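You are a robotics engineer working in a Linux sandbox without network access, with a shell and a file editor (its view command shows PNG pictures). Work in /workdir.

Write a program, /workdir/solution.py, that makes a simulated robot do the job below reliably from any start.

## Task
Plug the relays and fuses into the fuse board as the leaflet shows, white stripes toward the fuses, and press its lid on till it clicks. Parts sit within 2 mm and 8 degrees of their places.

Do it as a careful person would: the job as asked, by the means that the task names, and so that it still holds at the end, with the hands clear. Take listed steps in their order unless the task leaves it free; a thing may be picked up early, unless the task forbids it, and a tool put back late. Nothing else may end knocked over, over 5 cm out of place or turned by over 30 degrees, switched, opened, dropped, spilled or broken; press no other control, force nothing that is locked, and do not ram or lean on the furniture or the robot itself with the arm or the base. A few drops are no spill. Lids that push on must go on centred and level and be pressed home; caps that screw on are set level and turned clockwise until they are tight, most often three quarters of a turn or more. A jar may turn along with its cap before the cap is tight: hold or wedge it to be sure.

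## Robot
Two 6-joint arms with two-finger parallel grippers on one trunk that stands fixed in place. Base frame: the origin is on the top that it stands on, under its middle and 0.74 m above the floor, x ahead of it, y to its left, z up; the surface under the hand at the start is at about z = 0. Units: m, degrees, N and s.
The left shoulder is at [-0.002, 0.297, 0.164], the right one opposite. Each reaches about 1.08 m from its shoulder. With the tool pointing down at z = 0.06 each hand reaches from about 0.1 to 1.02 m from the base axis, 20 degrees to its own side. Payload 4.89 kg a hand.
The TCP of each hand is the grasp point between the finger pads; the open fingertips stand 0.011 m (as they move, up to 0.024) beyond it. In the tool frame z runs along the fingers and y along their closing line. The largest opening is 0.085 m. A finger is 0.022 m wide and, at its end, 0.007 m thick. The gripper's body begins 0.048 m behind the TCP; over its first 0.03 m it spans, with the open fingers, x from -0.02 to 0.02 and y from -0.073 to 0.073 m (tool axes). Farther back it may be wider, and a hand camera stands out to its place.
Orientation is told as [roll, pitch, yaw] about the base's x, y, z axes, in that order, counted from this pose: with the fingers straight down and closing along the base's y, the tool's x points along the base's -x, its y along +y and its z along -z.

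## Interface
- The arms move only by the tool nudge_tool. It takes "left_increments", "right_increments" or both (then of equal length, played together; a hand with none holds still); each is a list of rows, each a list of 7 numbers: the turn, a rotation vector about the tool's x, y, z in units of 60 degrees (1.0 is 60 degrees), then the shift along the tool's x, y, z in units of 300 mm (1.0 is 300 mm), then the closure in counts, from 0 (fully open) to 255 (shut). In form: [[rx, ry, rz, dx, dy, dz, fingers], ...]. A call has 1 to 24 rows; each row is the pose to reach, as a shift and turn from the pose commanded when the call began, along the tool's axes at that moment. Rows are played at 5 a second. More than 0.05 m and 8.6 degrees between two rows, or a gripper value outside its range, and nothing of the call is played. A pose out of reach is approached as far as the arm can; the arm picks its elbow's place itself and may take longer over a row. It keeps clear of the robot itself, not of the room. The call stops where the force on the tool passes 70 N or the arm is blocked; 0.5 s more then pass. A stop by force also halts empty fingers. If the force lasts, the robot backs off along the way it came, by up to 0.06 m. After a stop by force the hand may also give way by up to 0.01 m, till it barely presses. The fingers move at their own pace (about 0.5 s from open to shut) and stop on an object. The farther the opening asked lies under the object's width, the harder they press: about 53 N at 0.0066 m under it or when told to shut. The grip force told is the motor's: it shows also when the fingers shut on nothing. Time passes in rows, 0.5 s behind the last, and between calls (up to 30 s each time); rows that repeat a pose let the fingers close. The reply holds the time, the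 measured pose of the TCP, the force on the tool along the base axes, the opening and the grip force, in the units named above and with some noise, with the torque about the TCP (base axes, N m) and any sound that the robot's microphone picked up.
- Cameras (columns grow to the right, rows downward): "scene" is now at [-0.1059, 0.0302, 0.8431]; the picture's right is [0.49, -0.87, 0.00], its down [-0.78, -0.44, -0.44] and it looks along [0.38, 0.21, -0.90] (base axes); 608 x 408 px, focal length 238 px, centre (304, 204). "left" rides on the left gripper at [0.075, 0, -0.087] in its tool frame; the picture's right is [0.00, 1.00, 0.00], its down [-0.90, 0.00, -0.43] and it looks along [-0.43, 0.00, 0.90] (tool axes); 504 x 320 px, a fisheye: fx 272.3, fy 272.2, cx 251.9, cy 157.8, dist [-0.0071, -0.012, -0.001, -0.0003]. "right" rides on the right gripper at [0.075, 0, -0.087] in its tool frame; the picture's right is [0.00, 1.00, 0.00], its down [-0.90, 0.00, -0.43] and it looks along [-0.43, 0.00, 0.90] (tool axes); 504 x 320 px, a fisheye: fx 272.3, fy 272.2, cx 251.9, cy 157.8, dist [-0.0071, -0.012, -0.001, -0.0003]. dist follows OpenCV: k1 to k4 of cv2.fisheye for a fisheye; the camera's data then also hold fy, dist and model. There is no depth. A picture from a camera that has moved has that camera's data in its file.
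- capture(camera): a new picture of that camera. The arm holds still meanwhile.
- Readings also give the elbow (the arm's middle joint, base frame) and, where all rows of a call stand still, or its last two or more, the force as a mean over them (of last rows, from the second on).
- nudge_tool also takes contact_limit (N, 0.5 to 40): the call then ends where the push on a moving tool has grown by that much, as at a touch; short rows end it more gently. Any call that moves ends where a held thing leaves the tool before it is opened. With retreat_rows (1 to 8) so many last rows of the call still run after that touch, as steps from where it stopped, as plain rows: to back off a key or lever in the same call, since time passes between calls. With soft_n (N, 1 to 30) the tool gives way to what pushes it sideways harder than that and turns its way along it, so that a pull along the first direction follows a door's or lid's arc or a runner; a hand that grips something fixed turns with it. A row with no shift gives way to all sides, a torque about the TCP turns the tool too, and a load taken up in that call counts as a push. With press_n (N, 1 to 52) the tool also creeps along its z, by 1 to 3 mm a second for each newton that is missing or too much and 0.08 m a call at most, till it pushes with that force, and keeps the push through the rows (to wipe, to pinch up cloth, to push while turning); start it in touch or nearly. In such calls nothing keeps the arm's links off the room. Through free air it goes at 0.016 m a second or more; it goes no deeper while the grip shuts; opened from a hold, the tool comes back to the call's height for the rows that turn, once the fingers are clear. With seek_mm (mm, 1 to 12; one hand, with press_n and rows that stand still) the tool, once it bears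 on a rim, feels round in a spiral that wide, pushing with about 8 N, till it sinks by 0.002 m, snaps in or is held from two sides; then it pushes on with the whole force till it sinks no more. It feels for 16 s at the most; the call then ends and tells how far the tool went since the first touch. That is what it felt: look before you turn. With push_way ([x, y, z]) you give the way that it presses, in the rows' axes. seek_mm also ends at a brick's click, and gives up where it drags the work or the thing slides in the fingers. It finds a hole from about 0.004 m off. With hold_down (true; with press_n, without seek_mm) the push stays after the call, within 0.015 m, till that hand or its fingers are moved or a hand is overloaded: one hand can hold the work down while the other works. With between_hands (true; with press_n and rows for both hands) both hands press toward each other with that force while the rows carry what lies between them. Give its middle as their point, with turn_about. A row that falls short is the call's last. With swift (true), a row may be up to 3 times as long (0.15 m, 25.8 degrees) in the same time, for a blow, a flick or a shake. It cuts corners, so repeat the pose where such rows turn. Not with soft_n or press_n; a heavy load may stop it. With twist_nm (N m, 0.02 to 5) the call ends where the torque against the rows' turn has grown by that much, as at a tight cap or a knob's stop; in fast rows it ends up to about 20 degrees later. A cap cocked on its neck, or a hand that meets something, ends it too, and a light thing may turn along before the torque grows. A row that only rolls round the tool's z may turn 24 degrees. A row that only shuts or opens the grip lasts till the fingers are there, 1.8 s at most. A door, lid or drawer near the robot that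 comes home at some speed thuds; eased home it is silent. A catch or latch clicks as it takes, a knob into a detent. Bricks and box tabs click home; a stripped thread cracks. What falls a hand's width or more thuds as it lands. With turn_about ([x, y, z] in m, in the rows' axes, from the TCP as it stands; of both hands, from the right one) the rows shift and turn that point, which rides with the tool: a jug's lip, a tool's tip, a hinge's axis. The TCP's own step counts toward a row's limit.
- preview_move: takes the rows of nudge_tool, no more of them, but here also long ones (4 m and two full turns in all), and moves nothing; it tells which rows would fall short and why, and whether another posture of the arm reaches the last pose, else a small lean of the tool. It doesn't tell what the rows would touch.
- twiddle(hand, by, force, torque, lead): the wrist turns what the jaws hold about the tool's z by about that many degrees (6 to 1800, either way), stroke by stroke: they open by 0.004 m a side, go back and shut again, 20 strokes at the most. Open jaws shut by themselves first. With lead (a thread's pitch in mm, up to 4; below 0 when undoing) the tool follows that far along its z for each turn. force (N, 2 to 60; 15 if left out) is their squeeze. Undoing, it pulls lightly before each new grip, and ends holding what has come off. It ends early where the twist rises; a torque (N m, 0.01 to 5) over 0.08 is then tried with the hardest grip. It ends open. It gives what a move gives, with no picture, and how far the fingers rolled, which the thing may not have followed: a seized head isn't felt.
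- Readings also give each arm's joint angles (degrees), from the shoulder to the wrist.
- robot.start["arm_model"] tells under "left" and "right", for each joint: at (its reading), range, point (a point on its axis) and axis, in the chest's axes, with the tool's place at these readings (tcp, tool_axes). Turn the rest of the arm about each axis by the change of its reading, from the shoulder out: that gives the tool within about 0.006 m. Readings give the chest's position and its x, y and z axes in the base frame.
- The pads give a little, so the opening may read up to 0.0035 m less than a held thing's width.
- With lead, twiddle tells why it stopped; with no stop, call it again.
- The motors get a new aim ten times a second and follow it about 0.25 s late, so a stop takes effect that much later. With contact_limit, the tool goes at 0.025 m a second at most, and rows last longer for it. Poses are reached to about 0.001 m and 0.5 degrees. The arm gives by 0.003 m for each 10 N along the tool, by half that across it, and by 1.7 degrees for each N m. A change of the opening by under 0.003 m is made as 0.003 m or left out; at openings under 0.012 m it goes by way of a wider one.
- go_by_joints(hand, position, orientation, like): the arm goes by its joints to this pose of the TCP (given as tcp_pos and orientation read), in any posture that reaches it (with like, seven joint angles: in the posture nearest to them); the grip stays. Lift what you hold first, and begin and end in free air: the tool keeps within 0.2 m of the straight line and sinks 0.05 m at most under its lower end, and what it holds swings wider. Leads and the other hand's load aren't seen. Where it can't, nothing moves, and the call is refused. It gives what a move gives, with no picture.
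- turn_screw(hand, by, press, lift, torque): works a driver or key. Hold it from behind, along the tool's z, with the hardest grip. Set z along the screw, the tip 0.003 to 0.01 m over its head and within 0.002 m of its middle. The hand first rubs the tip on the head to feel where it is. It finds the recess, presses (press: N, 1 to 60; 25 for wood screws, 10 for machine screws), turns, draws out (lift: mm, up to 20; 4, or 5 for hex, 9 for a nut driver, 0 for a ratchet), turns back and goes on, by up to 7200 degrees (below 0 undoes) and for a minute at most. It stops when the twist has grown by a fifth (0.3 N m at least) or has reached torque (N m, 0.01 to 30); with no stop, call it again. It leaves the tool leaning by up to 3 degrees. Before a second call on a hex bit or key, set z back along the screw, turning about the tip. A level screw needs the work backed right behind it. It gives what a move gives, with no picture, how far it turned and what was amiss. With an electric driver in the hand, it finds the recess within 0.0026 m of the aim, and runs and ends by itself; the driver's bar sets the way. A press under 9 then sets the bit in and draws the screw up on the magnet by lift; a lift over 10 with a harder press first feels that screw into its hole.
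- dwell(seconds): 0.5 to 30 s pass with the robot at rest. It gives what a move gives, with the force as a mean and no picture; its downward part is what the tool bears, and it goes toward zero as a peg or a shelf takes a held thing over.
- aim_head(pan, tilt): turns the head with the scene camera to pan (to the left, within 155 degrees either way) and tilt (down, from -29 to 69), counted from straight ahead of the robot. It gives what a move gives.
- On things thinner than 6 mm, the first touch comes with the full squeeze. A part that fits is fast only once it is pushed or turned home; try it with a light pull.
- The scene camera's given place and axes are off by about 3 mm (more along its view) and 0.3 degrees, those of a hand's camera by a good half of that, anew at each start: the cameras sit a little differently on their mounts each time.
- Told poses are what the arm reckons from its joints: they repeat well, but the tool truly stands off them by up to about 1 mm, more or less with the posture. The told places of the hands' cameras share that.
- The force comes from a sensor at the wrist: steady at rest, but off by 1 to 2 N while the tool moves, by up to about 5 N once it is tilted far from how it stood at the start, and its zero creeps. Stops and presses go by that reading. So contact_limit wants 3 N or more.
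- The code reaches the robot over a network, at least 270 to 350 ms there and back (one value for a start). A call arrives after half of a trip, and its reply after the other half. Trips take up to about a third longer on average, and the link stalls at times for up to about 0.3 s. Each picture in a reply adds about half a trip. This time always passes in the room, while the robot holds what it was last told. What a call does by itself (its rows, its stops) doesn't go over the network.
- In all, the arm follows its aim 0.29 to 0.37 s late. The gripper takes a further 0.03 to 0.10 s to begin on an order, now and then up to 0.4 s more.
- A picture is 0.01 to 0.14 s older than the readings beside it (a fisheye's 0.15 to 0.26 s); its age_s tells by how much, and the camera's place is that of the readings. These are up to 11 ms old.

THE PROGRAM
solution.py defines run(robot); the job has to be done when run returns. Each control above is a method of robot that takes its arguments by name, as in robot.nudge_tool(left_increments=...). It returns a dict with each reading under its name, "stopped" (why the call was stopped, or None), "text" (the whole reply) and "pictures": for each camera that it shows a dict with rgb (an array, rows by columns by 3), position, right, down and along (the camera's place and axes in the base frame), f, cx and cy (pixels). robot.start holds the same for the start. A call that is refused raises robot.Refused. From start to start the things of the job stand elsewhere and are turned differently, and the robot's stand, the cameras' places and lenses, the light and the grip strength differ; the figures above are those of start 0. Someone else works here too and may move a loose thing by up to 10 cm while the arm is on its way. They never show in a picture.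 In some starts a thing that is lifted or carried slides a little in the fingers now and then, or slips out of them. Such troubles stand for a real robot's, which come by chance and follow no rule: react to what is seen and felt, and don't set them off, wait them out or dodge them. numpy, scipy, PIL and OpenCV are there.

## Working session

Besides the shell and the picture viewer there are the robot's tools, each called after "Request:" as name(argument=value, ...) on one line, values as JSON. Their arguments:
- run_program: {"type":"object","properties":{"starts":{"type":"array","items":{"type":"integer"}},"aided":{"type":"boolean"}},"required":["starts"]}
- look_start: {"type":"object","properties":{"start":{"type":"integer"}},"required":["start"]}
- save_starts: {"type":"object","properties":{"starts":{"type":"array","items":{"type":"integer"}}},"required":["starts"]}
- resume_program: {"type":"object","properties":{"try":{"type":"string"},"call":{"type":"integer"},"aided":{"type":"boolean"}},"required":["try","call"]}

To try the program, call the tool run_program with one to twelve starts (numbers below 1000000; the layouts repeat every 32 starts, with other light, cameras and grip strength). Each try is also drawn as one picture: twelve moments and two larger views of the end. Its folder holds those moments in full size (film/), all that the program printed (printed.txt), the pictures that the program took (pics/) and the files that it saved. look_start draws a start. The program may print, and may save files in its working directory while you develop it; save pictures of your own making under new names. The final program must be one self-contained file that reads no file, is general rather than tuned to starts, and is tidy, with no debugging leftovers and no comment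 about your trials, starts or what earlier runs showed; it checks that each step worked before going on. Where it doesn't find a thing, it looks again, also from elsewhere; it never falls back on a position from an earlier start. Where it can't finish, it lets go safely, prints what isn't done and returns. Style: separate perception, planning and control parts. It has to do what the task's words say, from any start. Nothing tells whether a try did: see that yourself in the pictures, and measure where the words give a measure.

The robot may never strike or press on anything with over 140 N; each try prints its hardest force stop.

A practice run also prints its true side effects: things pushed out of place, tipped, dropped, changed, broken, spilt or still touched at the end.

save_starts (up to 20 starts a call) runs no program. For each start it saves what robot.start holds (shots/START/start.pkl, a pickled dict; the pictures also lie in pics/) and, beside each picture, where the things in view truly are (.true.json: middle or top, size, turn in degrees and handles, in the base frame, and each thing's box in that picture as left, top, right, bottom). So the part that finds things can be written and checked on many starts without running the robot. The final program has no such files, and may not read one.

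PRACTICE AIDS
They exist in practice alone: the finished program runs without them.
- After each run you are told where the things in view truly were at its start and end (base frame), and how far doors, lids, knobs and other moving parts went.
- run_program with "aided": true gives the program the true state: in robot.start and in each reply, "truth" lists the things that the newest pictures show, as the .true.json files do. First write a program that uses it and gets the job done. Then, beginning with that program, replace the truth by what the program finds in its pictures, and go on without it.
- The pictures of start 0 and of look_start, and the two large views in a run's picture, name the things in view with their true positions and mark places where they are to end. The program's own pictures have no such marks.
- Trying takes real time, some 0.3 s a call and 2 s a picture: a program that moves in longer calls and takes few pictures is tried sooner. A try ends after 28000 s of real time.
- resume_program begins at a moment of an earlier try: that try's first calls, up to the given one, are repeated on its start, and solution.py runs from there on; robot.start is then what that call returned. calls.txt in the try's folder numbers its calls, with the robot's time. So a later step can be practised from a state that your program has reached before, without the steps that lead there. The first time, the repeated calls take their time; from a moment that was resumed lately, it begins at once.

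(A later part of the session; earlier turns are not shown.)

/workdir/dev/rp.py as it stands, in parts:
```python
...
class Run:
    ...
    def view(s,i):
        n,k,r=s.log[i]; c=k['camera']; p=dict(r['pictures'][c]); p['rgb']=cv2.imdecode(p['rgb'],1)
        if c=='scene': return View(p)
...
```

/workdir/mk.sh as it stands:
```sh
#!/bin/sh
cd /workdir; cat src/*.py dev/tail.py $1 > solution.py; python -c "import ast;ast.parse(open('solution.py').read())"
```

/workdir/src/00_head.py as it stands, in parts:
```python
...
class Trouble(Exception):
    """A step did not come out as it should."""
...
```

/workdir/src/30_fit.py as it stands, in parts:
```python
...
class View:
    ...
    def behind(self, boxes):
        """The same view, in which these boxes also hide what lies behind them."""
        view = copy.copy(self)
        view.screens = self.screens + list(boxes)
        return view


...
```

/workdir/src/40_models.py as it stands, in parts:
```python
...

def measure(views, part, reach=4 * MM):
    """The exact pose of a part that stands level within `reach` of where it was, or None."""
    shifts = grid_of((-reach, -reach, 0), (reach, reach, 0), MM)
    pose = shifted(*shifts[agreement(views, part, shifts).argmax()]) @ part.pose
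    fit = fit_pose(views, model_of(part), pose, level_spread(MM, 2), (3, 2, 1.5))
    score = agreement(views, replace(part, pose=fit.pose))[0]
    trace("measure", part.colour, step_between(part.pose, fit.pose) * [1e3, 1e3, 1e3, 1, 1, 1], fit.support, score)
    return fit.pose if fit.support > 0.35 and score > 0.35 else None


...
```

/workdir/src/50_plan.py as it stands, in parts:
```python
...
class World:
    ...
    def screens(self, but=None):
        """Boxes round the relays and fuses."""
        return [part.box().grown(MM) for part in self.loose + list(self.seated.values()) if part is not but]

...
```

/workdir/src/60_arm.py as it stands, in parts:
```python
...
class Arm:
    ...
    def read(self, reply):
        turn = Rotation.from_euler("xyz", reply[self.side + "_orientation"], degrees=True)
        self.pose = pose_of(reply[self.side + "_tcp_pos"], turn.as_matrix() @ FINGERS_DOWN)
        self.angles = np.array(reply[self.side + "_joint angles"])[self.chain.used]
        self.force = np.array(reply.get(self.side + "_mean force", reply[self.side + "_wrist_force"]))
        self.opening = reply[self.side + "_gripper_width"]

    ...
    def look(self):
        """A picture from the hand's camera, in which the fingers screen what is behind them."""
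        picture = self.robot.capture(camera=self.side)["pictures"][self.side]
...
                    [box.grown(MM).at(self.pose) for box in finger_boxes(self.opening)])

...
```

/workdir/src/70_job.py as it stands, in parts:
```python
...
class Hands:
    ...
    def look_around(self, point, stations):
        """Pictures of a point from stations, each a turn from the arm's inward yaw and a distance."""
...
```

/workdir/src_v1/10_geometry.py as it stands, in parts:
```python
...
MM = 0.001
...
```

```bash
cd /workdir && cat src/60_arm.py src/70_job.py; cat dev/tail.py
```

```text
# ----------------------------------------------------------------------------
# Control: one arm
# ----------------------------------------------------------------------------

WIDE_OPEN = 0.085
GIVE = 0.37 * MM
FOLDED = np.array([50.0, 0, 25, 25, 90, 50])
PARKED = np.array([90.0, 0, 25, 25, 90, 90])


class Arm:
    """Moves one arm, and keeps what is known of it: its readings, its aim, its load and its camera."""

    def __init__(self, robot, side):
        self.robot, self.side = robot, side
        self.chain = Chain(robot.start, side)
        self.base = self.chain.points[0]
        self.inward = 90 if side == "right" else -90
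        self.read(robot.start)
        self.aim, self.closure = self.pose, 0.0
        self.load, self.origin, self.clicked = None, None, False
        self.mount = inverse(self.pose) @ View(robot.start["pictures"][side]).pose
        self.board = None

    def read(self, reply):
        turn = Rotation.from_euler("xyz", reply[self.side + "_orientation"], degrees=True)
        self.pose = pose_of(reply[self.side + "_tcp_pos"], turn.as_matrix() @ FINGERS_DOWN)
        self.angles = np.array(reply[self.side + "_joint angles"])[self.chain.used]
        self.force = np.array(reply.get(self.side + "_mean force", reply[self.side + "_wrist_force"]))
        self.opening = reply[self.side + "_gripper_width"]

    @property
    def height(self):
        return self.pose[2, 3]

    def rows(self, poses):
        steps = [step_between(self.aim, pose) for pose in poses]
        return {self.side + "_increments": [[*map(float, np.r_[step[3:] / 60, step[:3] / 0.3]), self.closure]
                                            for step in steps]}

    def play(self, poses, **options):
        """Plays one call's rows and gives the reply."""
        try:
            reply = self.robot.nudge_tool(**self.rows(poses), **options)
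        except self.robot.Refused as refusal:
            raise Trouble(f"a move was refused: {refusal}") from refusal
        self.read(reply)
        self.clicked |= any(line.startswith("heard") and ("snap" in line or "click" in line)
                            for line in reply["text"].splitlines())
        self.aim = self.pose if reply["stopped"] or "press_n" in options else poses[-1]
        return reply

    def follow(self, poses, **options):
        """Goes along the poses through free air and comes to rest."""
        poses = poses + poses[-1:] * 2
        for first in range(0, len(poses), 24):
            stopped = self.play(poses[first:first + 24], **options)["stopped"]
            distance, angle = gap_between(self.aim, self.pose)
            if stopped or distance > 0.006 or angle > 2:
                self.aim = self.pose
                raise Trouble(f"the {self.side} arm did not get there: {stopped or 'it fell short'}")
        self.aim = self.aim @ stepped(0.3 * step_between(self.aim, self.pose))

    def slide(self, goal, pace=0.045, **options):
        """Goes straight to the goal, by at most `pace` a row."""
        count = max(rows_between(self.aim, goal), math.ceil(gap_between(self.aim, goal)[0] / pace))
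        self.follow(straight(self.aim, goal, count), **options)

    def rise(self, height, pace=0.045):
        self.slide(shifted(z=height) @ self.aim, pace)

    def settle(self, goal, **options):
        """Goes to the goal and takes out what is left of the miss across."""
        self.slide(goal, **options)
        for _ in range(2):
            miss = goal[:3, 3] - self.pose[:3, 3]
            trace("settle", miss * 1e3)
            if np.abs(miss[:2]).max() < 0.65 * MM:
                break
            self.play([shifted(*0.7 * miss[:2]) @ self.aim] * 2)

    def swing(self, *stops):
        """Goes through these joint angles."""
        stops = [self.chain.solve(self.aim, self.angles), *stops]
        self.follow([self.chain.links(angles)[0] for a, b in zip(stops, stops[1:]) for angles in self.chain.path(a, b)])

    def reaches(self, poses):
        """Whether the robot expects to get along these poses without meeting itself."""
        some = poses[::-1][::math.ceil(len(poses) / 24)][::-1]
        try:
            return "every row is in reach" in self.robot.preview_move(**self.rows(some))["text"]
        except self.robot.Refused:
            return False

    def set_opening(self, opening):
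        closure = float(np.clip(255 * (1 - opening / WIDE_OPEN), 0, 255))
        if closure != self.closure:
            self.closure = closure
            self.play([self.aim] * 3)

    def holds(self):
        return self.closure == 255 and self.opening > 0.003

    def look(self):
        """A picture from the hand's camera, in which the fingers screen what is behind them."""
        picture = self.robot.capture(camera=self.side)["pictures"][self.side]
        return View(picture, self.pose @ self.mount,
                    [box.grown(MM).at(self.pose) for box in finger_boxes(self.opening)])

    def stow(self):
        """From its start pose, folds the arm away over the things on the bench."""
        self.rise(max(0, 0.42 - self.aim[2, 3]))
        self.swing(np.r_[self.angles[0], FOLDED[1:5], self.angles[0]], PARKED)

    def push(self, height, force=0.0):
        """Bears down so as to press with this force if the tool comes to a stop at this height."""
        below = shifted(z=height - force * GIVE - self.aim[2, 3]) @ self.aim
        self.play(straight(self.aim, below, math.ceil(gap_between(self.aim, below)[0] / 0.002 + 1e-6)) + [below] * 2)
        trace("push", round(force), round((self.height - height) * 1e3, 1), self.force, self.clicked)

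    def seek(self, force):
        """Feels round for the hole on whose rim the load bears, and pushes it in."""
        self.ease()
        reply = self.play([self.aim] * 2, press_n=force, seek_mm=4, push_way=list(map(float, -UP @ self.aim[:3, :3])))
        trace("seek", self.pose[:3, 3] * 1e3, self.force, self.clicked)

    def ease(self):
        """Takes the push off."""
        self.play([shifted(z=self.height - self.aim[2, 3]) @ self.aim] * 3)

    def stands_pull(self):
        """Whether the load stays put under a light pull."""
        height = self.height
        self.push(height, -5)
        fast = self.height - height < 0.8 * MM
        self.ease()
        return fast


# ----------------------------------------------------------------------------
# Control: getting about, looking, taking and setting down
# ----------------------------------------------------------------------------

class Hands:
    """The two arms, of which one works while the other stays parked."""

    def __init__(self, robot, world):
        self.world = world
        self.arms = {side: Arm(robot, side) for side in ("left", "right")}
        self.arm = None

    def route(self, goal, opening, then=(), but=None):
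        """A clear path for the working arm to the goal, from which it also reaches `then`; or None."""
        arm = self.arm
        paths = routes(arm.chain, arm.aim, goal, hand_points(opening, arm.load), self.world.obstacles(but))
        return next((path for path in paths if arm.reaches(path + list(then))), None)

    def travel(self, goal):
        path = self.route(goal, self.arm.opening, but=self.arm.load)
        if path is None:
            raise Trouble("there is no clear way for the arm")
        self.arm.follow(path)

    def park(self):
        if self.arm is not None:
            self.travel(self.arm.chain.links(READY)[0])
            self.arm.swing(FOLDED, PARKED)
            self.arm = None

    def use(self, side):
        if self.arm is not self.arms[side]:
            self.park()
            self.arm = self.arms[side]
            self.arm.swing(FOLDED, READY)

    def look_from(self, poses):
        """A picture from the first of these poses that the arm can get to, or None."""
        for pose in poses:
            path = self.route(pose, self.arm.opening)
            if path is not None:
                self.arm.follow(path)
                return self.arm.look()
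        return None

    def look_around(self, point, stations):
        """Pictures of a point from stations, each a turn from the arm's inward yaw and a distance."""
        self.arm.set_opening(WIDE_OPEN)
        views = [self.look_from(views_of(point, self.arm.inward + turn + np.array([0, 20, -20]), distance))
                 for turn, distance in stations]
        if not any(views):
            raise OutOfReach("the arm can't get to where it would look from")
        return [view for view in views if view is not None]

    def pick(self, part, seat):
        """Takes a standing part in a way that also lets the arm set it down on the seat."""
        arm = self.arm
        grip = HANDLE if part.shape == LID else part.shape
        opening, above = grip.length + 0.012, shifted(z=grip.height + 0.006)
        obstacles = self.world.obstacles(but=part)
        for hold in holds_on(part, arm.base):
            ends = [(part.pose @ hold, opening), (seat @ hold, grip.length + 0.008)]
            if all(is_clear(arm.chain, arm.chain.solve(pose), hand_points(width), obstacles) for pose, width in ends):
                path = self.route(above @ part.pose @ hold, max(opening, arm.opening), [part.pose @ hold])
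                if path is not None:
                    break
        else:
            raise OutOfReach("the arm can't get a grip on it")
        trace("hold", part.colour, tilt_of(hold @ pose_of(axes=FINGERS_DOWN)), yaw_of(hold @ pose_of(axes=FINGERS_DOWN)))
        arm.set_opening(opening)
        arm.follow(path)
        pose = measure([arm.look().behind(self.world.screens(but=part))], part)
        if pose is None:
            raise Trouble("it is no longer where it was")
        part.pose = pose
        if gap_between(arm.aim, above @ pose @ hold)[0] > 0.002:
            arm.slide(above @ pose @ hold)
        arm.settle(pose @ hold, contact_limit=6)
        miss = step_between(inverse(hold), inverse(arm.pose) @ pose)
        arm.set_opening(0)
        if abs(arm.opening - grip.length) > 0.002:
            raise Trouble("the fingers did not close on it")
        arm.load, arm.origin = replace(part, pose=inverse(hold) @ stepped(miss * [0, 1, 1, 1, 0, 0])), pose
        self.world.loose = [other for other in self.world.loose if other is not part]
        arm.rise(part.shape.pins + 0.006, pace=0.005)

    def bring_over(self, seat, clearance):
        """Carries the load to above the seat and looks whether it slid. Gives the tool's pose for seating it."""
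        arm = self.arm
        self.travel(shifted(z=clearance) @ seat @ inverse(arm.load.pose))
        if not arm.holds():
            raise Trouble("it slipped out of the fingers")
        pose = arm.pose @ arm.load.pose
        arm.load.pose = inverse(arm.pose) @ shifted(z=-slide_of(arm.look(), replace(arm.load, pose=pose))) @ pose
        return seat @ inverse(arm.load.pose)

    def enter(self, goal, depth):
        """Sets the load into an opening of this depth. Only where it is in does it give way to a push."""
        arm = self.arm
        rim = goal[2, 3] + depth
        arm.settle(shifted(z=depth + 0.002) @ goal, pace=0.008)
        arm.clicked = False
        arm.push(rim, 12)
        touch = arm.height

        def entered():
            return arm.clicked or touch - arm.height > 0.9 * MM or rim - arm.height > 3.8 * MM

        if not entered():
            arm.push(touch, 22)
        if not entered():
            arm.seek(25)
        if not entered():
            raise Trouble("it does not find its way in")

    def press_home(self, goal):
        arm = self.arm
        for force in (18, 28, 38, 48, 56):
            was_clicked = arm.clicked
            if was_clicked and arm.height - goal[2, 3] < 0.6 * MM:
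                break
            arm.push(goal[2, 3], force)
            if was_clicked or arm.force[2] > 50:
                break
        arm.ease()
        if not arm.clicked and not (arm.height - goal[2, 3] < MM and arm.stands_pull()):
            raise Trouble("it does not click home")

    def let_go(self, pose):
        """Opens the fingers and draws them off the load, which stays at this pose. Gives it as a part."""
        arm = self.arm
        part, arm.load = replace(arm.load, pose=pose), None
        arm.set_opening(arm.opening + 0.008)
        arm.rise(0.03, pace=0.01)
        return part

    def plug(self, seat):
        """Pushes the load home on the seat, lets go of it and checks that it sits there."""
        shape = self.arm.load.shape
        depth, clearance = (-LID_SEAT, 0.035) if shape == LID else (shape.pins, 0.012)
        goal = self.bring_over(seat, depth + clearance)
        self.enter(goal, depth)
        self.press_home(goal)
        part = self.let_go(seat)
        if measure([self.arm.look().behind(self.world.screens())], part, MM) is None:
            raise Trouble("it does not show in its place")
        return part

    def set_down(self, seat):
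        """Sets the load down in a pocket or on the bench."""
        arm, shape = self.arm, self.arm.load.shape
        goal = self.bring_over(seat, shape.pins + 0.012)
        if shape.pins:
            self.enter(goal, shape.pins)
        arm.push(goal[2, 3], 2)
        arm.ease()
        return self.let_go(seat)

    def clear(self):
        """After a trouble: puts back what is still held, and draws the fingers off whatever they were at."""
        arm = self.arm
        if arm is None:
            return
        arm.aim = arm.pose
        if arm.load is not None and arm.holds():
            arm.rise(0.025, pace=0.004)
            self.set_down(arm.origin)
        arm.load = None
        if arm.height < 0.12:
            arm.set_opening(arm.opening + 0.006)
            arm.rise(0.04, pace=0.01)


# ----------------------------------------------------------------------------
# The job
# ----------------------------------------------------------------------------

TRIES = 4
HEAD_AIMS = ((0, 69), (20, 62), (-20, 62))


class Job:
    def __init__(self, robot):
        self.robot = robot
        self.world = World()
        self.hands = Hands(robot, self.world)
        self.scene_error = np.eye(4)
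        self.muddled = False

    def survey(self):
        """Parks the arm and finds the large things with the scene camera."""
        self.hands.park()
        found = {}
        for pan, tilt in HEAD_AIMS:
            self.robot.aim_head(pan=pan, tilt=tilt)
            view = View(self.robot.capture(camera="scene")["pictures"]["scene"])
            view.pose = inverse(self.scene_error) @ view.pose
            found = find_things(view, self.world.poses.get(BOARD)) | found
            self.world.poses.update(found)
            if all(thing in found for thing in (BOARD, LID, LEAFLET, *BLOCKS)):
                break
        self.world.loose = []

    def measure_board(self):
        """Finds the board's slots with the working arm's camera, and how far off the scene camera is."""
        arm, poses = self.hands.arm, self.world.poses
        board = self.world.pose_of(BOARD)
        views = self.hands.look_around(carry(board, BOARD.height * UP),
                                       [(-2 * arm.inward, 0.08), (-arm.inward, 0.08), (0, 0.1), (0, 0.05)])
        top, correction, support = calibrate([view.behind(self.world.screens()) for view in views], board)
        if support < 0.5:
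            raise Trouble("the board's slots don't show where they should")
        arm.board, arm.mount = top, arm.mount @ correction
        error = shifted(*board[:2, 3] - top[:2, 3])
        self.scene_error = error @ self.scene_error
        poses.update({thing: inverse(error) @ pose for thing, pose in poses.items()})
        poses[BOARD] = top @ shifted(z=-BOARD.height)

    def with_either_arm(self, pose, step):
        """Does a step at this pose with the arm that reaches across to it, or else with the other."""
        sides = ("right", "left") if pose[1, 3] > 0 else ("left", "right")
        for side in sides:
            self.hands.use(side)
            if self.hands.arm.board is None:
                self.measure_board()
            try:
                return step()
            except OutOfReach:
                if side == sides[-1]:
                    raise

    def look_at(self, thing, height, model):
        """Measures a block or the lid with a hand camera, and gives the pictures."""
        def step():
            return self.hands.look_around(carry(self.world.poses[thing], height * UP), [(-25, 0.12), (25, 0.1)])

        views = self.with_either_arm(self.world.pose_of(thing), step)
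        pose = locate(views, model, self.world.poses[thing])
        if pose is None:
            raise Trouble("it is no longer where it was")
        self.world.poses[thing] = pose
        return views

    def find(self, block, socket):
        """A part for this socket that stands in the block."""
        world = self.world
        if not any(part.suits(socket) for part in world.loose):
            views = self.look_at(block, block.shape.height, outline_model(block.shape))
            world.loose = [part for part in read_pockets(views, block, world.poses[block]) if part is not None]
            trace("parts", [(p.colour, round(p.shape.length * 1e3), round(yaw_of(p.pose))) for p in world.loose])
        part = next((part for part in world.loose if part.suits(socket)), None)
        if part is None:
            raise Trouble("it is not in its block")
        return part

    def move(self, part, place):
        """Takes a part to its place on the board and pushes it home."""
        def step():
            seat = self.hands.arm.board @ place
            if not part.shape.keyed and part.pose[:3, 0] @ seat[:3, 0] < 0:
                part.pose = part.pose @ turned(z=180)
            self.hands.pick(part, seat)
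            return seat

        return self.hands.plug(self.with_either_arm(part.pose, step))

    def fill(self, block, socket):
        self.world.seated[socket] = self.move(self.find(block, socket), shifted(socket.x, socket.y))

    def close_lid(self):
        self.look_at(LID, LID.height, lid_model)
        self.world.poses[LID] = self.move(Part(LID, "lid", self.world.poses[LID]), shifted(z=LID_SEAT)).pose

    def attempt(self, name, step, *arguments):
        """Does a step. After a trouble it frees the hand, looks anew at the bench and tries again."""
        trace("step", name)
        for _ in range(TRIES):
            try:
                if self.muddled:
                    self.hands.clear()
                    self.survey()
                    self.muddled = False
                step(*arguments)
                return True
            except Trouble as trouble:
                trace("TROUBLE", trouble)
                self.muddled, reason = True, trouble
        print(f"Not done: {name} ({reason}).")
        return False

    def begin(self):
        for arm in self.hands.arms.values():
            arm.stow()

    def run(self):
        if not self.attempt("the job", self.begin):
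            return
        filled = []
        for block in BLOCKS:
            self.attempt("looking over the bench", self.survey)
            filled += [self.attempt(f"the {socket.name}", self.fill, block, socket) for socket in block.sockets]
        if all(filled):
            self.attempt("looking over the bench", self.survey)
            self.attempt("the lid", self.close_lid)
        else:
            print("Not done: the lid (parts are missing).")
        self.attempt("parking the arm", self.hands.park)


def run(robot):
    Job(robot).run()


# ---- development harness
import pickle, time, traceback
np.set_printoptions(precision=2, suppress=True, linewidth=200)
_LOG = []
_OUT = []
def trace(*what):
    _OUT.append('[%d] ' % len(_LOG) + ' '.join('%.3f' % w if isinstance(w, (float, np.floating)) and abs(w) > 0.1 else '%.4f' % w if isinstance(w, (float, np.floating)) else str(w) for w in what))
class _Recorder:
    def __init__(self, robot):
        self.robot, self.start, self.Refused = robot, robot.start, robot.Refused
    def __getattr__(self, name):
        def call(**kw):
            began = time.time()
            try:
                reply = getattr(self.robot, name)(**kw)
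            except self.Refused as e:
                _LOG.append((name, kw, str(e))); trace('REFUSED', name, str(e)[:200]); raise
            kept = dict(reply, real=time.time() - began, clock=began)
            if kept.get('pictures'):
                kept['pictures'] = {c: dict(p, rgb=cv2.imencode('.png', p['rgb'])[1]) for c, p in kept['pictures'].items()}
            _LOG.append((name, kw, kept))
            tail = reply['text'].split('head pan')[-1].split('\n')[1:] if 'head pan' in reply['text'] else []
            if reply['stopped'] or (tail and tail != ['heard: snap']): trace('REPLY', name, reply['stopped'], tail)
            return reply
        return call
_run = run
def run(robot):
    began = time.time()
    try:
        _run(_Recorder(robot))
    except Exception:
        _OUT.append(traceback.format_exc()); print(traceback.format_exc()[-300:])
    finally:
        pickle.dump((robot.start, _LOG), open('log.pkl', 'wb'))
        open('trace.txt', 'w').write('\n'.join(_OUT) + '\nreal %.0f s\n' % (time.time() - began))
```

```bash
cd /workdir && python - <<'E'
import re
p='src/40_models.py'
s=open(p).read()
s=s.replace('''def measure(views, part, reach=4 * MM):
    """The exact pose of a part that stands level within `reach` of where it was, or None."""''','''def measure(views, part, reach=4 * MM, least=1.0):
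    """The exact pose of a part that stands level within `reach` of where it was, or None."""''')
s=s.replace("return fit.pose if fit.support > 0.35 and score > 0.35 else None","return fit.pose if fit.support + score > least * (1.25 if part.shape.keyed else 1) else None")
open(p,'w').write(s)
p='src/70_job.py'
s=open(p).read()
s=s.replace('''        if measure([self.arm.look().behind(self.world.screens())], part, MM) is None:
            raise Trouble("it does not show in its place")
        return part
''','''        if not self.shows(part):
            raise Trouble("it does not show in its place")
        return part

    def shows(self, part):
        """Whether the part is to be seen at its pose, from here or else from further off."""
        def seen_in(views):
            return measure([view.behind(self.world.screens()) for view in views], part, MM, 0.8) is not None

        return seen_in([self.arm.look()]) or seen_in(self.look_around(part.pose[:3, 3], [(-25, 0.08), (25, 0.08)]))
''')
open(p,'w').write(s)
E
./mk.sh; cat dev/rp.py dev/summ.py dev/lib.py; ls runs
```

```text
exec(open('/workdir/dev/lib.py').read())
class Run:
    def __init__(s,name):
        s.dir=sorted(glob.glob('/workdir/runs/'+name+'*'))[0]; s.start,s.log=load(s.dir+'/log.pkl')
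        s.trace=open(s.dir+'/trace.txt').read().split('\n')
        s.mount={}; s.board={}
        for side in ('left','right'):
            s.mount[side]=inverse(s.state(-1,side)[0])@View(s.start['pictures'][side]).pose
        cache=s.dir+'/cal.pkl'
        if os.path.exists(cache): s.mount,s.board=load(cache); return
        b=None
        for l in s.trace:
            if ' calibrate [' in l:
                i=int(l[1:l.index(']')]); cs=[j for j in s.caps() if j<i]; side=s.log[cs[-1]][1]['camera']
                if side in s.board: continue
                if b is None: b=find_things(s.view([j for j in cs if s.log[j][1]['camera']=='scene'][0]))[BOARD]
                vs=[s.view(j) for j in cs[-4:] if s.log[j][1]['camera']==side]
                top,c,sup=calibrate(vs,b); s.mount[side]=s.mount[side]@c; s.board[side]=top; b=top@shifted(z=-.04)
        pickle.dump((s.mount,s.board),open(cache,'wb'))
    def caps(s): return [i for i,(n,k,r) in enumerate(s.log) if n=='capture']
    def state(s,i,side):
        r=[r for n,k,r in s.log[:i+1] if isinstance(r,dict) and side+'_tcp_pos' in r]; r=r[-1] if r else s.start
        return pose_of(r[side+'_tcp_pos'],Rotation.from_euler('xyz',r[side+'_orientation'],degrees=True).as_matrix()@FINGERS_DOWN),r[side+'_gripper_width']
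    def view(s,i):
        n,k,r=s.log[i]; c=k['camera']; p=dict(r['pictures'][c]); p['rgb']=cv2.imdecode(p['rgb'],1)
        if c=='scene': return View(p)
        pose,op=s.state(i,c); v=View(p,pose@s.mount[c],[b.grown(MM).at(pose) for b in finger_boxes(op)]); v.tool=pose; v.opening=op; return v
def crop(v,box,sc=2,gain=1.3):
    im=(255*(v.rgb[box[1]:box[3],box[0]:box[2],::-1]/255)**(1/gain)).astype(np.uint8)
    return cv2.resize(im,None,fx=sc,fy=sc,interpolation=cv2.INTER_CUBIC)[::-1,::-1].copy()
def held_report(r):
    out=[]
    for i in r.caps():
        n,k,rep=r.log[i]
        if k['camera']=='scene' or 'truth' not in rep: continue
        tool,op=r.state(i,k['camera'])
        st=[x for _,_,x in r.log[:i] if isinstance(x,dict) and k['camera']+'_finger_force' in x][-1]
        if st[k['camera']+'_finger_force']<20: continue
        if not rep['truth']: continue
        t=min(rep['truth'],key=lambda t:np.linalg.norm(np.array(t['centre'])-tool[:3,3]))
        out.append((i,t['name'],carry(inverse(tool),t['centre'])*1e3,t.get('tilt'),round(tilt_of(tool@pose_of(axes=FINGERS_DOWN)))))
    return out
def moved_report(r):
    last={}
    for i in r.caps():
        for t in r.log[i][2].get('truth',[]):
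            if 'block' in t['name'] or 'leaflet' in t['name'] or 'tray' in t['name'] or 'lid' in t['name']:
                c=np.array(t['centre'])
                if t['name'] in last and np.linalg.norm(c-last[t['name']][0])>0.0025 and c[2]<0.035+0.2*('leaflet' in t['name']): print('  moved',i,t['name'],last[t['name']],c,t['yaw'])
                last[t['name']]=(c,t['yaw'],i)

def truth_parts(r,i):
    out=[]
    for t in r.log[i][2].get('truth',[]):
        w=t['name'].split()
        if w[-1] not in('relay','fuse'): continue
        shape=RELAY if w[-1]=='relay' else LARGE_FUSE if w[0]=='large' else SMALL_FUSE
        c=t['centre']; out.append(Part(shape,w[-2],level_pose(c[0],c[1],c[2]-(shape.height+shape.pins)/2+shape.pins,t['yaw']+90)))
    return out
import pickle,json,glob,numpy as np,cv2
ims=[]
for s in range(20):
    d=pickle.load(open(f'shots/{s}/start.pkl','rb'))
    T={}
    for c in ['scene','left','right']:
        for t in json.load(open(f'shots/{s}/pics/000_{c}.true.json'))['things']:
            T[(t['name'],tuple(t['centre']))]=t
    print(s,d['left_tcp_pos'],d['right_tcp_pos'],d['head pan, tilt'],d['pictures']['scene']['position'],d['pictures']['scene']['f'],d['pictures']['left']['f'],d['arm_model']['left']['point'][0], len(T))
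    for t in T.values():
        if 'fuse' not in t['name'] or 'b' in t['name'].split()[1][0] and 'blue' not in t['name']:
            if 'relay' in t['name'] and 'green' not in t['name'] and 'block' not in t['name']: continue
            print('    ',t['name'],t['centre'],t['size'],t['yaw'])
    ims.append(d['pictures']['scene']['rgb'][:,:,::-1])
for k in range(2):
    m=np.vstack([np.hstack(ims[k*9+3*r:k*9+3*r+3]) for r in range(3)])
    cv2.imwrite(f'tmp/m{k}.png',m)
import glob,pickle,sys,os
_src=''.join(open(f).read() for f in sorted(glob.glob('/workdir/src/*.py')))
exec(compile(_src,'all','exec'))
np.set_printoptions(precision=3,suppress=True,linewidth=170)
def load(p): return pickle.load(open(p,'rb'))
def pic(p):
    d=load(p if p.endswith('.pkl') else p+'.pkl'); return list(d['pictures'].values())[0]
def draw(view,edges,pose,sc=4,box=None,gain=1.3):
    e=edges.where(view.in_sight(carry(pose,edges.point))); px=view.pixels(carry(pose,e.point))
    if box is None:
        lo=np.maximum(px.min(0).astype(int)-15,0); hi=px.max(0).astype(int)+15
    else: lo,hi=np.array(box[:2]),np.array(box[2:])
    im=(255*(view.rgb[lo[1]:hi[1],lo[0]:hi[0],::-1]/255)**(1/gain)).astype(np.uint8)
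    im=cv2.resize(im,None,fx=sc,fy=sc,interpolation=cv2.INTER_CUBIC)
    for p in ((px-lo+0.5)*sc-0.5): cv2.circle(im,(int(round(p[0]*16)),int(round(p[1]*16))),14,(255,0,255),-1,cv2.LINE_AA,4)
    return im[::-1,::-1].copy() if view.bend is not None else im
def sheet(ims,cols,path,size=None):
    h=max(i.shape[0] for i in ims); w=max(i.shape[1] for i in ims)
    if size: w,h=size; ims=[cv2.resize(i,None,fx=min(w/i.shape[1],h/i.shape[0])*.999,fy=min(w/i.shape[1],h/i.shape[0])*.999,interpolation=cv2.INTER_AREA) for i in ims]
    ims=[np.pad(i,((0,h-i.shape[0]),(0,w-i.shape[1]),(0,0))) for i in ims]
    while len(ims)%cols: ims.append(ims[0]*0)
    cv2.imwrite(path,np.vstack([np.hstack(ims[i:i+cols]) for i in range(0,len(ims),cols)]))
002_start1
004_start1
005_start19
006_start19
007_start19
008_start1
009_start1
010_start1
011_start1
012_start1
013_start1
014_start0
014_start2
014_start3
014_start4
014_start5
014_start6
014_start7
014_start8
014_start9
015_start0
016_start1
016_start2
016_start3
016_start4
017_start10
017_start11
017_start12
017_start13
017_start14
017_start15
017_start16
017_start5
017_start6
017_start7
017_start8
017_start9
```

Request:
run_program(starts=[2,15], aided=true)

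```text
start 2: the program ran to its end; ended at 564 s after 313 calls; force stops 0; side effects: none; picture: runs/018_start2/film.png
truly, at the start (base frame, m): large blue fuse middle [0.012, -0.172, 0.022], turned -100.0 degrees; large yellow fuse middle [0.078, -0.145, 0.022], turned -100.0 degrees; large red fuse middle [0.025, -0.098, 0.022], turned -100.0 degrees; large green fuse middle [0.065, -0.22, 0.022], turned -100.0 degrees; large orange fuse middle [0.019, -0.135, 0.022], turned -100.0 degrees; small blue fuse middle [0.084, -0.107, 0.021], turned -100.0 degrees; black relay middle [0.078, 0.106, 0.026], turned -88.0 degrees; grey relay middle [0.136, 0.168, 0.026], turned -88.0 degrees; green relay middle [0.076, 0.166, 0.026], turned -88.0 degrees; black relay middle [0.138, 0.108, 0.026], turned -88.0 degrees; clear lid middle [0.334, 0.184, 0.032], turned -93.0 degrees; fuse board leaflet middle [0.407, -0.148, 0.133], turned -94.0 degrees
truly, at the end (base frame, m): large blue fuse middle [0.157, 0.022, 0.045], turned -90.0 degrees; large yellow fuse middle [0.157, -0.001, 0.045], turned -90.0 degrees; large red fuse middle [0.157, -0.024, 0.044], turned -90.0 degrees; large green fuse middle [0.157, -0.047, 0.044], turned -90.0 degrees; large orange fuse middle [0.157, -0.07, 0.045], turned -90.0 degrees; small yellow fuse middle [0.157, -0.091, 0.043], turned -90.0 degrees; small red fuse middle [0.157, -0.11, 0.043], turned -90.0 degrees; small blue fuse middle [0.157, -0.129, 0.043], turned -90.0 degrees; black relay middle [0.207, 0.016, 0.048], turned -90.0 degrees; grey relay middle [0.207, -0.028, 0.048], turned -90.0 degrees; green relay middle [0.207, -0.072, 0.048], turned -90.0 degrees; black relay middle [0.207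, -0.116, 0.048], turned -90.0 degrees; clear lid middle [0.18, -0.05, 0.064], turned -90.0 degrees

start 15: the program ran to its end; ended at 560 s after 315 calls; force stops 0; side effects: none; picture: runs/018_start15/film.png
truly, at the start (base frame, m): large blue fuse middle [0.09, -0.257, 0.022], turned -100.0 degrees; large yellow fuse middle [0.156, -0.231, 0.022], turned -100.0 degrees; large red fuse middle [0.104, -0.183, 0.022], turned -100.0 degrees; large green fuse middle [0.143, -0.305, 0.022], turned -100.0 degrees; large orange fuse middle [0.097, -0.22, 0.022], turned -100.0 degrees; small yellow fuse middle [0.149, -0.268, 0.021], turned -100.0 degrees; small red fuse middle [0.083, -0.295, 0.021], turned -100.0 degrees; small blue fuse middle [0.163, -0.193, 0.021], turned -100.0 degrees; black relay middle [0.04, 0.128, 0.026], turned -84.0 degrees; grey relay middle [0.093, 0.194, 0.026], turned -84.0 degrees; green relay middle [0.033, 0.188, 0.026], turned -84.0 degrees; black relay middle [0.099, 0.134, 0.026], turned -84.0 degrees; clear lid middle [0.313, 0.267, 0.032], turned -107.0 degrees; fuse board leaflet middle [0.398, -0.088, 0.133], turned -104.0 degrees; fuse block middle [0.123, -0.244, 0.009], turned -100.0 degrees
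truly, at the end (base frame, m): large blue fuse middle [0.157, 0.072, 0.044], turned -90.0 degrees; large yellow fuse middle [0.157, 0.049, 0.045], turned -90.0 degrees; large red fuse middle [0.157, 0.026, 0.045], turned -90.0 degrees; large green fuse middle [0.157, 0.003, 0.044], turned -90.0 degrees; large orange fuse middle [0.157, -0.02, 0.044], turned -90.0 degrees; small yellow fuse middle [0.157, -0.041, 0.043], turned -90.0 degrees; small red fuse middle [0.157, -0.06, 0.043], turned -90.0 degrees; small blue fuse middle [0.157, -0.079, 0.043], turned -90.0 degrees; black relay middle [0.207, 0.066, 0.048], turned -90.0 degrees; grey relay middle [0.207, 0.022, 0.048], turned -90.0 degrees; green relay middle [0.207, -0.022, 0.048], turned -90.0 degrees; black relay middle [0.207, -0.066, 0.048], turned -90.0 degrees; clear lid middle [0.18, 0.0, 0.064], turned -90.0 degrees
```

```bash
cd /workdir && cat runs/018_start15/trace.txt | cut -c1-170 | head -150
```

```text
[0] step the job
[5] step looking over the bench
[7] sweep 0.875
[7] sweep 0.848
[7] sweep 0.993
[7] sweep 0.816
[7] sweep 0.844
[7] sweep 0.844
[7] sweep 0.816
[7] step the START relay
[20] calibrate [ 0.2   0.07 -0.    0.02  0.07 -0.2  -2.19 -0.9  -0.8  -0.39  0.3   0.18] 0.964
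[26] locate [ 66.47 161.33] -84.171 0.829
[26] scores [0.69 0.62 0.57 0.6 ]
[26] parts [('green', 28, 6), ('grey', 28, 6), ('black', 28, 6), ('black', 28, 6)]
[27] hold black 0.0000 90.000
[30] measure black [ 0.28 -0.26 -0.    0.   -0.    0.  ] 0.871 0.665
[31] settle [-0.02 -0.09  0.07]
[36] slide 1.000 0.454
[37] settle [-0.01 -0.56  0.39]
[38] push 12 -2.700 [-1.1  -3.13  6.29] False
[39] push 22 -1.900 [-1.23 -5.89 15.78] False
[40] push 18 2.600 [-3.02 -8.19 27.93] False
[41] push 28 0.300 [-3.61 -9.44 27.22] True
[45] measure black [-0.33  0.04 -0.   -0.   -0.    0.04] 0.856 0.488
[45] step the FAN relay
[46] hold grey 0.0000 90.000
[49] measure grey [-0.03  0.1   0.   -0.   -0.   -0.4 ] 0.755 0.627
[50] settle [-0.37 -0.18 -0.53]
[55] slide 0.0000 0.463
[56] settle [ 0.27 -0.1  -0.23]
[57] push 12 -2.500 [-1.57 -0.25  5.18] False
[58] push 22 -2.400 [-2.78 -2.78 12.44] False
[59] push 18 1.600 [-4.14 -5.65 23.45] True
[60] push 28 0.400 [-4.07 -6.28 27.25] True
[64] measure grey [-0.07  0.52  0.   -0.   -0.    0.74] 0.662 0.568
[64] step the PUMP relay
[65] hold green 0.0000 90.000
[68] measure green [-0.01 -0.16 -0.    0.   -0.    0.23] 0.885 0.724
[69] settle [-0.22 -0.24 -0.33]
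[74] slide 0.500 0.700
[75] settle [-0.15 -0.03 -0.24]
[76] push 12 -2.300 [-0.28 -1.07  4.89] False
[77] push 22 -2.700 [-1.67 -2.76 13.7 ] False
[78] push 18 0.800 [-3.65 -3.99 22.24] True
[79] push 28 0.600 [-5.65 -6.39 30.89] True
[83] measure green [ 0.32  0.57  0.   -0.    0.    0.54] 0.763 0.713
[83] step the HORN relay
[84] hold black 0.0000 90.000
[87] measure black [ 0.06  0.39 -0.   -0.   -0.    0.2 ] 0.964 0.666
[88] settle [-0.52 -0.08 -0.13]
[93] slide 0.500 0.517
[94] settle [0.23 0.07 0.35]
[95] push 12 -2.300 [-0.5  -0.92  5.18] False
[96] push 22 -2.600 [-2.26 -2.95 14.77] False
[97] push 18 2.500 [-4.57 -5.46 26.02] False
[98] push 28 0.200 [-5.48 -6.52 28.46] True
[102] measure black [ 0.16  0.4   0.   -0.    0.    0.44] 0.777 0.483
[102] step looking over the bench
[107] sweep 0.847
[107] sweep 0.990
[107] sweep 0.853
[107] sweep 0.843
[107] sweep 0.843
[107] sweep 0.853
[107] step the large 40 A fuse
[120] calibrate [ 3.33 -0.23 -0.    0.03 -0.01 -0.    1.55  0.45 -0.38 -0.08  0.03 -0.03] 0.954
[126] locate [ 122.19 -243.98] -10.131 0.929
[126] scores [0.9  0.8  0.98 0.77 0.89 1.   0.99 0.93]
[126] parts [('red', 19, -10), ('blue', 29, -10), ('orange', 29, -10), ('red', 29, -10), ('green', 29, -10), ('yellow', 19, -10), ('yellow', 29, -10), ('blue', 19, -10)]
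[127] hold orange 0.0000 -90.000
[130] measure orange [-0.06 -0.06 -0.    0.   -0.    0.29] 0.651 0.596
[131] settle [0.04 0.15 0.38]
[136] slide 1.500 0.581
[137] settle [0.1  0.19 0.41]
[138] push 12 -3.500 [-0.39  0.73  3.6 ] False
[139] push 22 -4.600 [-1.08  2.39 10.02] False
[140] push 18 0.500 [ 1.23  4.65 19.5 ] True
[144] measure orange [ 0.35 -0.18  0.    0.    0.    0.09] 0.819 0.697
[144] step the large 30 A fuse
[145] hold green 0.0000 -90.000
[148] measure green [ 0.31 -0.2  -0.   -0.    0.    0.01] 0.651 0.741
[149] settle [ 0.37 -0.22 -0.62]
[154] slide 0.500 0.779
[155] settle [ 0.1   0.3  -0.37]
[156] push 12 -3.500 [-0.63  0.13  2.34] False
[157] push 22 -4.600 [-1.03  2.19 10.09] False
[158] push 18 0.200 [-2.72  4.85 21.25] True
[162] measure green [ 0.6  -0.35  0.   -0.   -0.    0.38] 0.747 0.717
[162] step the large 50 A fuse
[163] hold red 0.0000 -90.000
[166] measure red [ 0.15 -0.1  -0.   -0.    0.    0.47] 0.614 0.719
[167] settle [ 0.62 -0.22 -0.12]
[172] slide 0.500 0.756
[173] settle [-0.01  0.06 -0.85]
[174] push 12 -3.100 [0.51 0.39 4.53] False
[175] push 22 -3.900 [-2.65  0.51 11.99] False
[176] push 18 0.300 [-2.82  1.73 19.57] True
[180] measure red [ 0.86 -0.54  0.   -0.   -0.    0.16] 0.783 0.750
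[180] step the large 20 A fuse
[181] hold yellow 0.0000 -90.000
[184] measure yellow [-0.11 -0.27  0.    0.   -0.   -0.26] 0.711 0.752
[185] settle [-0.28  0.1   0.38]
[190] slide 0.500 0.837
[191] settle [-0.32 -0.1   0.17]
[192] push 12 -3.400 [0.38 0.82 3.6 ] False
[193] push 22 -4.200 [-1.65  0.46  9.73] False
[194] push 18 0.500 [-3.67  5.42 19.14] True
[198] measure yellow [ 0.55 -0.58  0.    0.   -0.   -0.26] 0.964 0.832
[198] step the large 60 A fuse
[199] hold blue 0.0000 -90.000
[202] measure blue [ 0.05 -0.03 -0.   -0.   -0.   -0.09] 0.687 0.771
[203] settle [-0.43  0.56 -0.12]
[208] slide 0.500 0.777
[209] settle [ 0.67 -0.32  0.79]
[210] settle [-0.43 -0.22  0.79]
[211] push 12 -3.600 [-0.26  0.27  3.76] False
[212] push 22 -4.300 [-0.72  1.82 11.02] False
[213] push 18 0.0000 [-3.12  4.24 20.68] True
[217] measure blue [ 0.74 -0.24  0.   -0.   -0.   -0.13] 0.904 0.771
[217] step the small 15 A fuse
[218] hold blue 0.0000 -90.000
[221] measure blue [ 0.12 -0.51  0.   -0.    0.    0.04] 0.776 0.754
[222] settle [-0.42  0.03 -0.04]
[227] slide 1.000 0.716
[228] settle [-0.48  0.   -0.03]
[229] push 12 -1.300 [-1.06 -0.83  8.35] False
[230] push 22 -0.800 [-2.54  1.72 17.98] False
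[232] REPLY nudge_tool stopped in row 2 (left hand): it sank and bears again, or is held from two sides; the commanded pose is now the measured one ['heard: snap', 'stopp
[232] seek [156.7 -81.6  67.2] [-0.13  0.12  9.42] True
[236] measure blue [ 0.16 -0.92  0.   -0.    0.   -0.02] 0.857 0.798
[236] step the small 10 A fuse
[245] hold red 8.000 -90.000
[248] measure red [ 0.08  0.11 -0.    0.    0.   -0.02] 0.673 0.772
[249] settle [ 0.39 -0.47 -0.55]
[254] slide -1.000 0.802
[255] settle [-0.68  0.02  0.78]
[256] settle [0.32 0.02 0.98]
[257] push 12 -1.600 [-0.9   2.37  7.24] False
[258] push 22 -2.400 [-1.96  4.98 16.43] False
[259] push 18 -0.800 [-1.75  4.51 15.71] True
[263] measure red [ 0.51 -0.51  0.    0.    0.    0.07] 0.714 0.761
[263] step the small 20 A fuse
[264] hold yellow 0.0000 -90.000
[267] measure yellow [-0.07 -0.16  0.   -0.   -0.   -0.23] 0.755 0.758
[268] settle [-0.22 -0.01  0.56]
[273] slide 0.500 0.761
[274] settle [-0.09  0.1  -0.5 ]
[275] push 12 -1.900 [0.   1.5  7.86] False
[276] push 22 -3.600 [-0.39  2.9  10.99] True
[277] push 18 0.200 [-1.94  4.56 18.89] True
```

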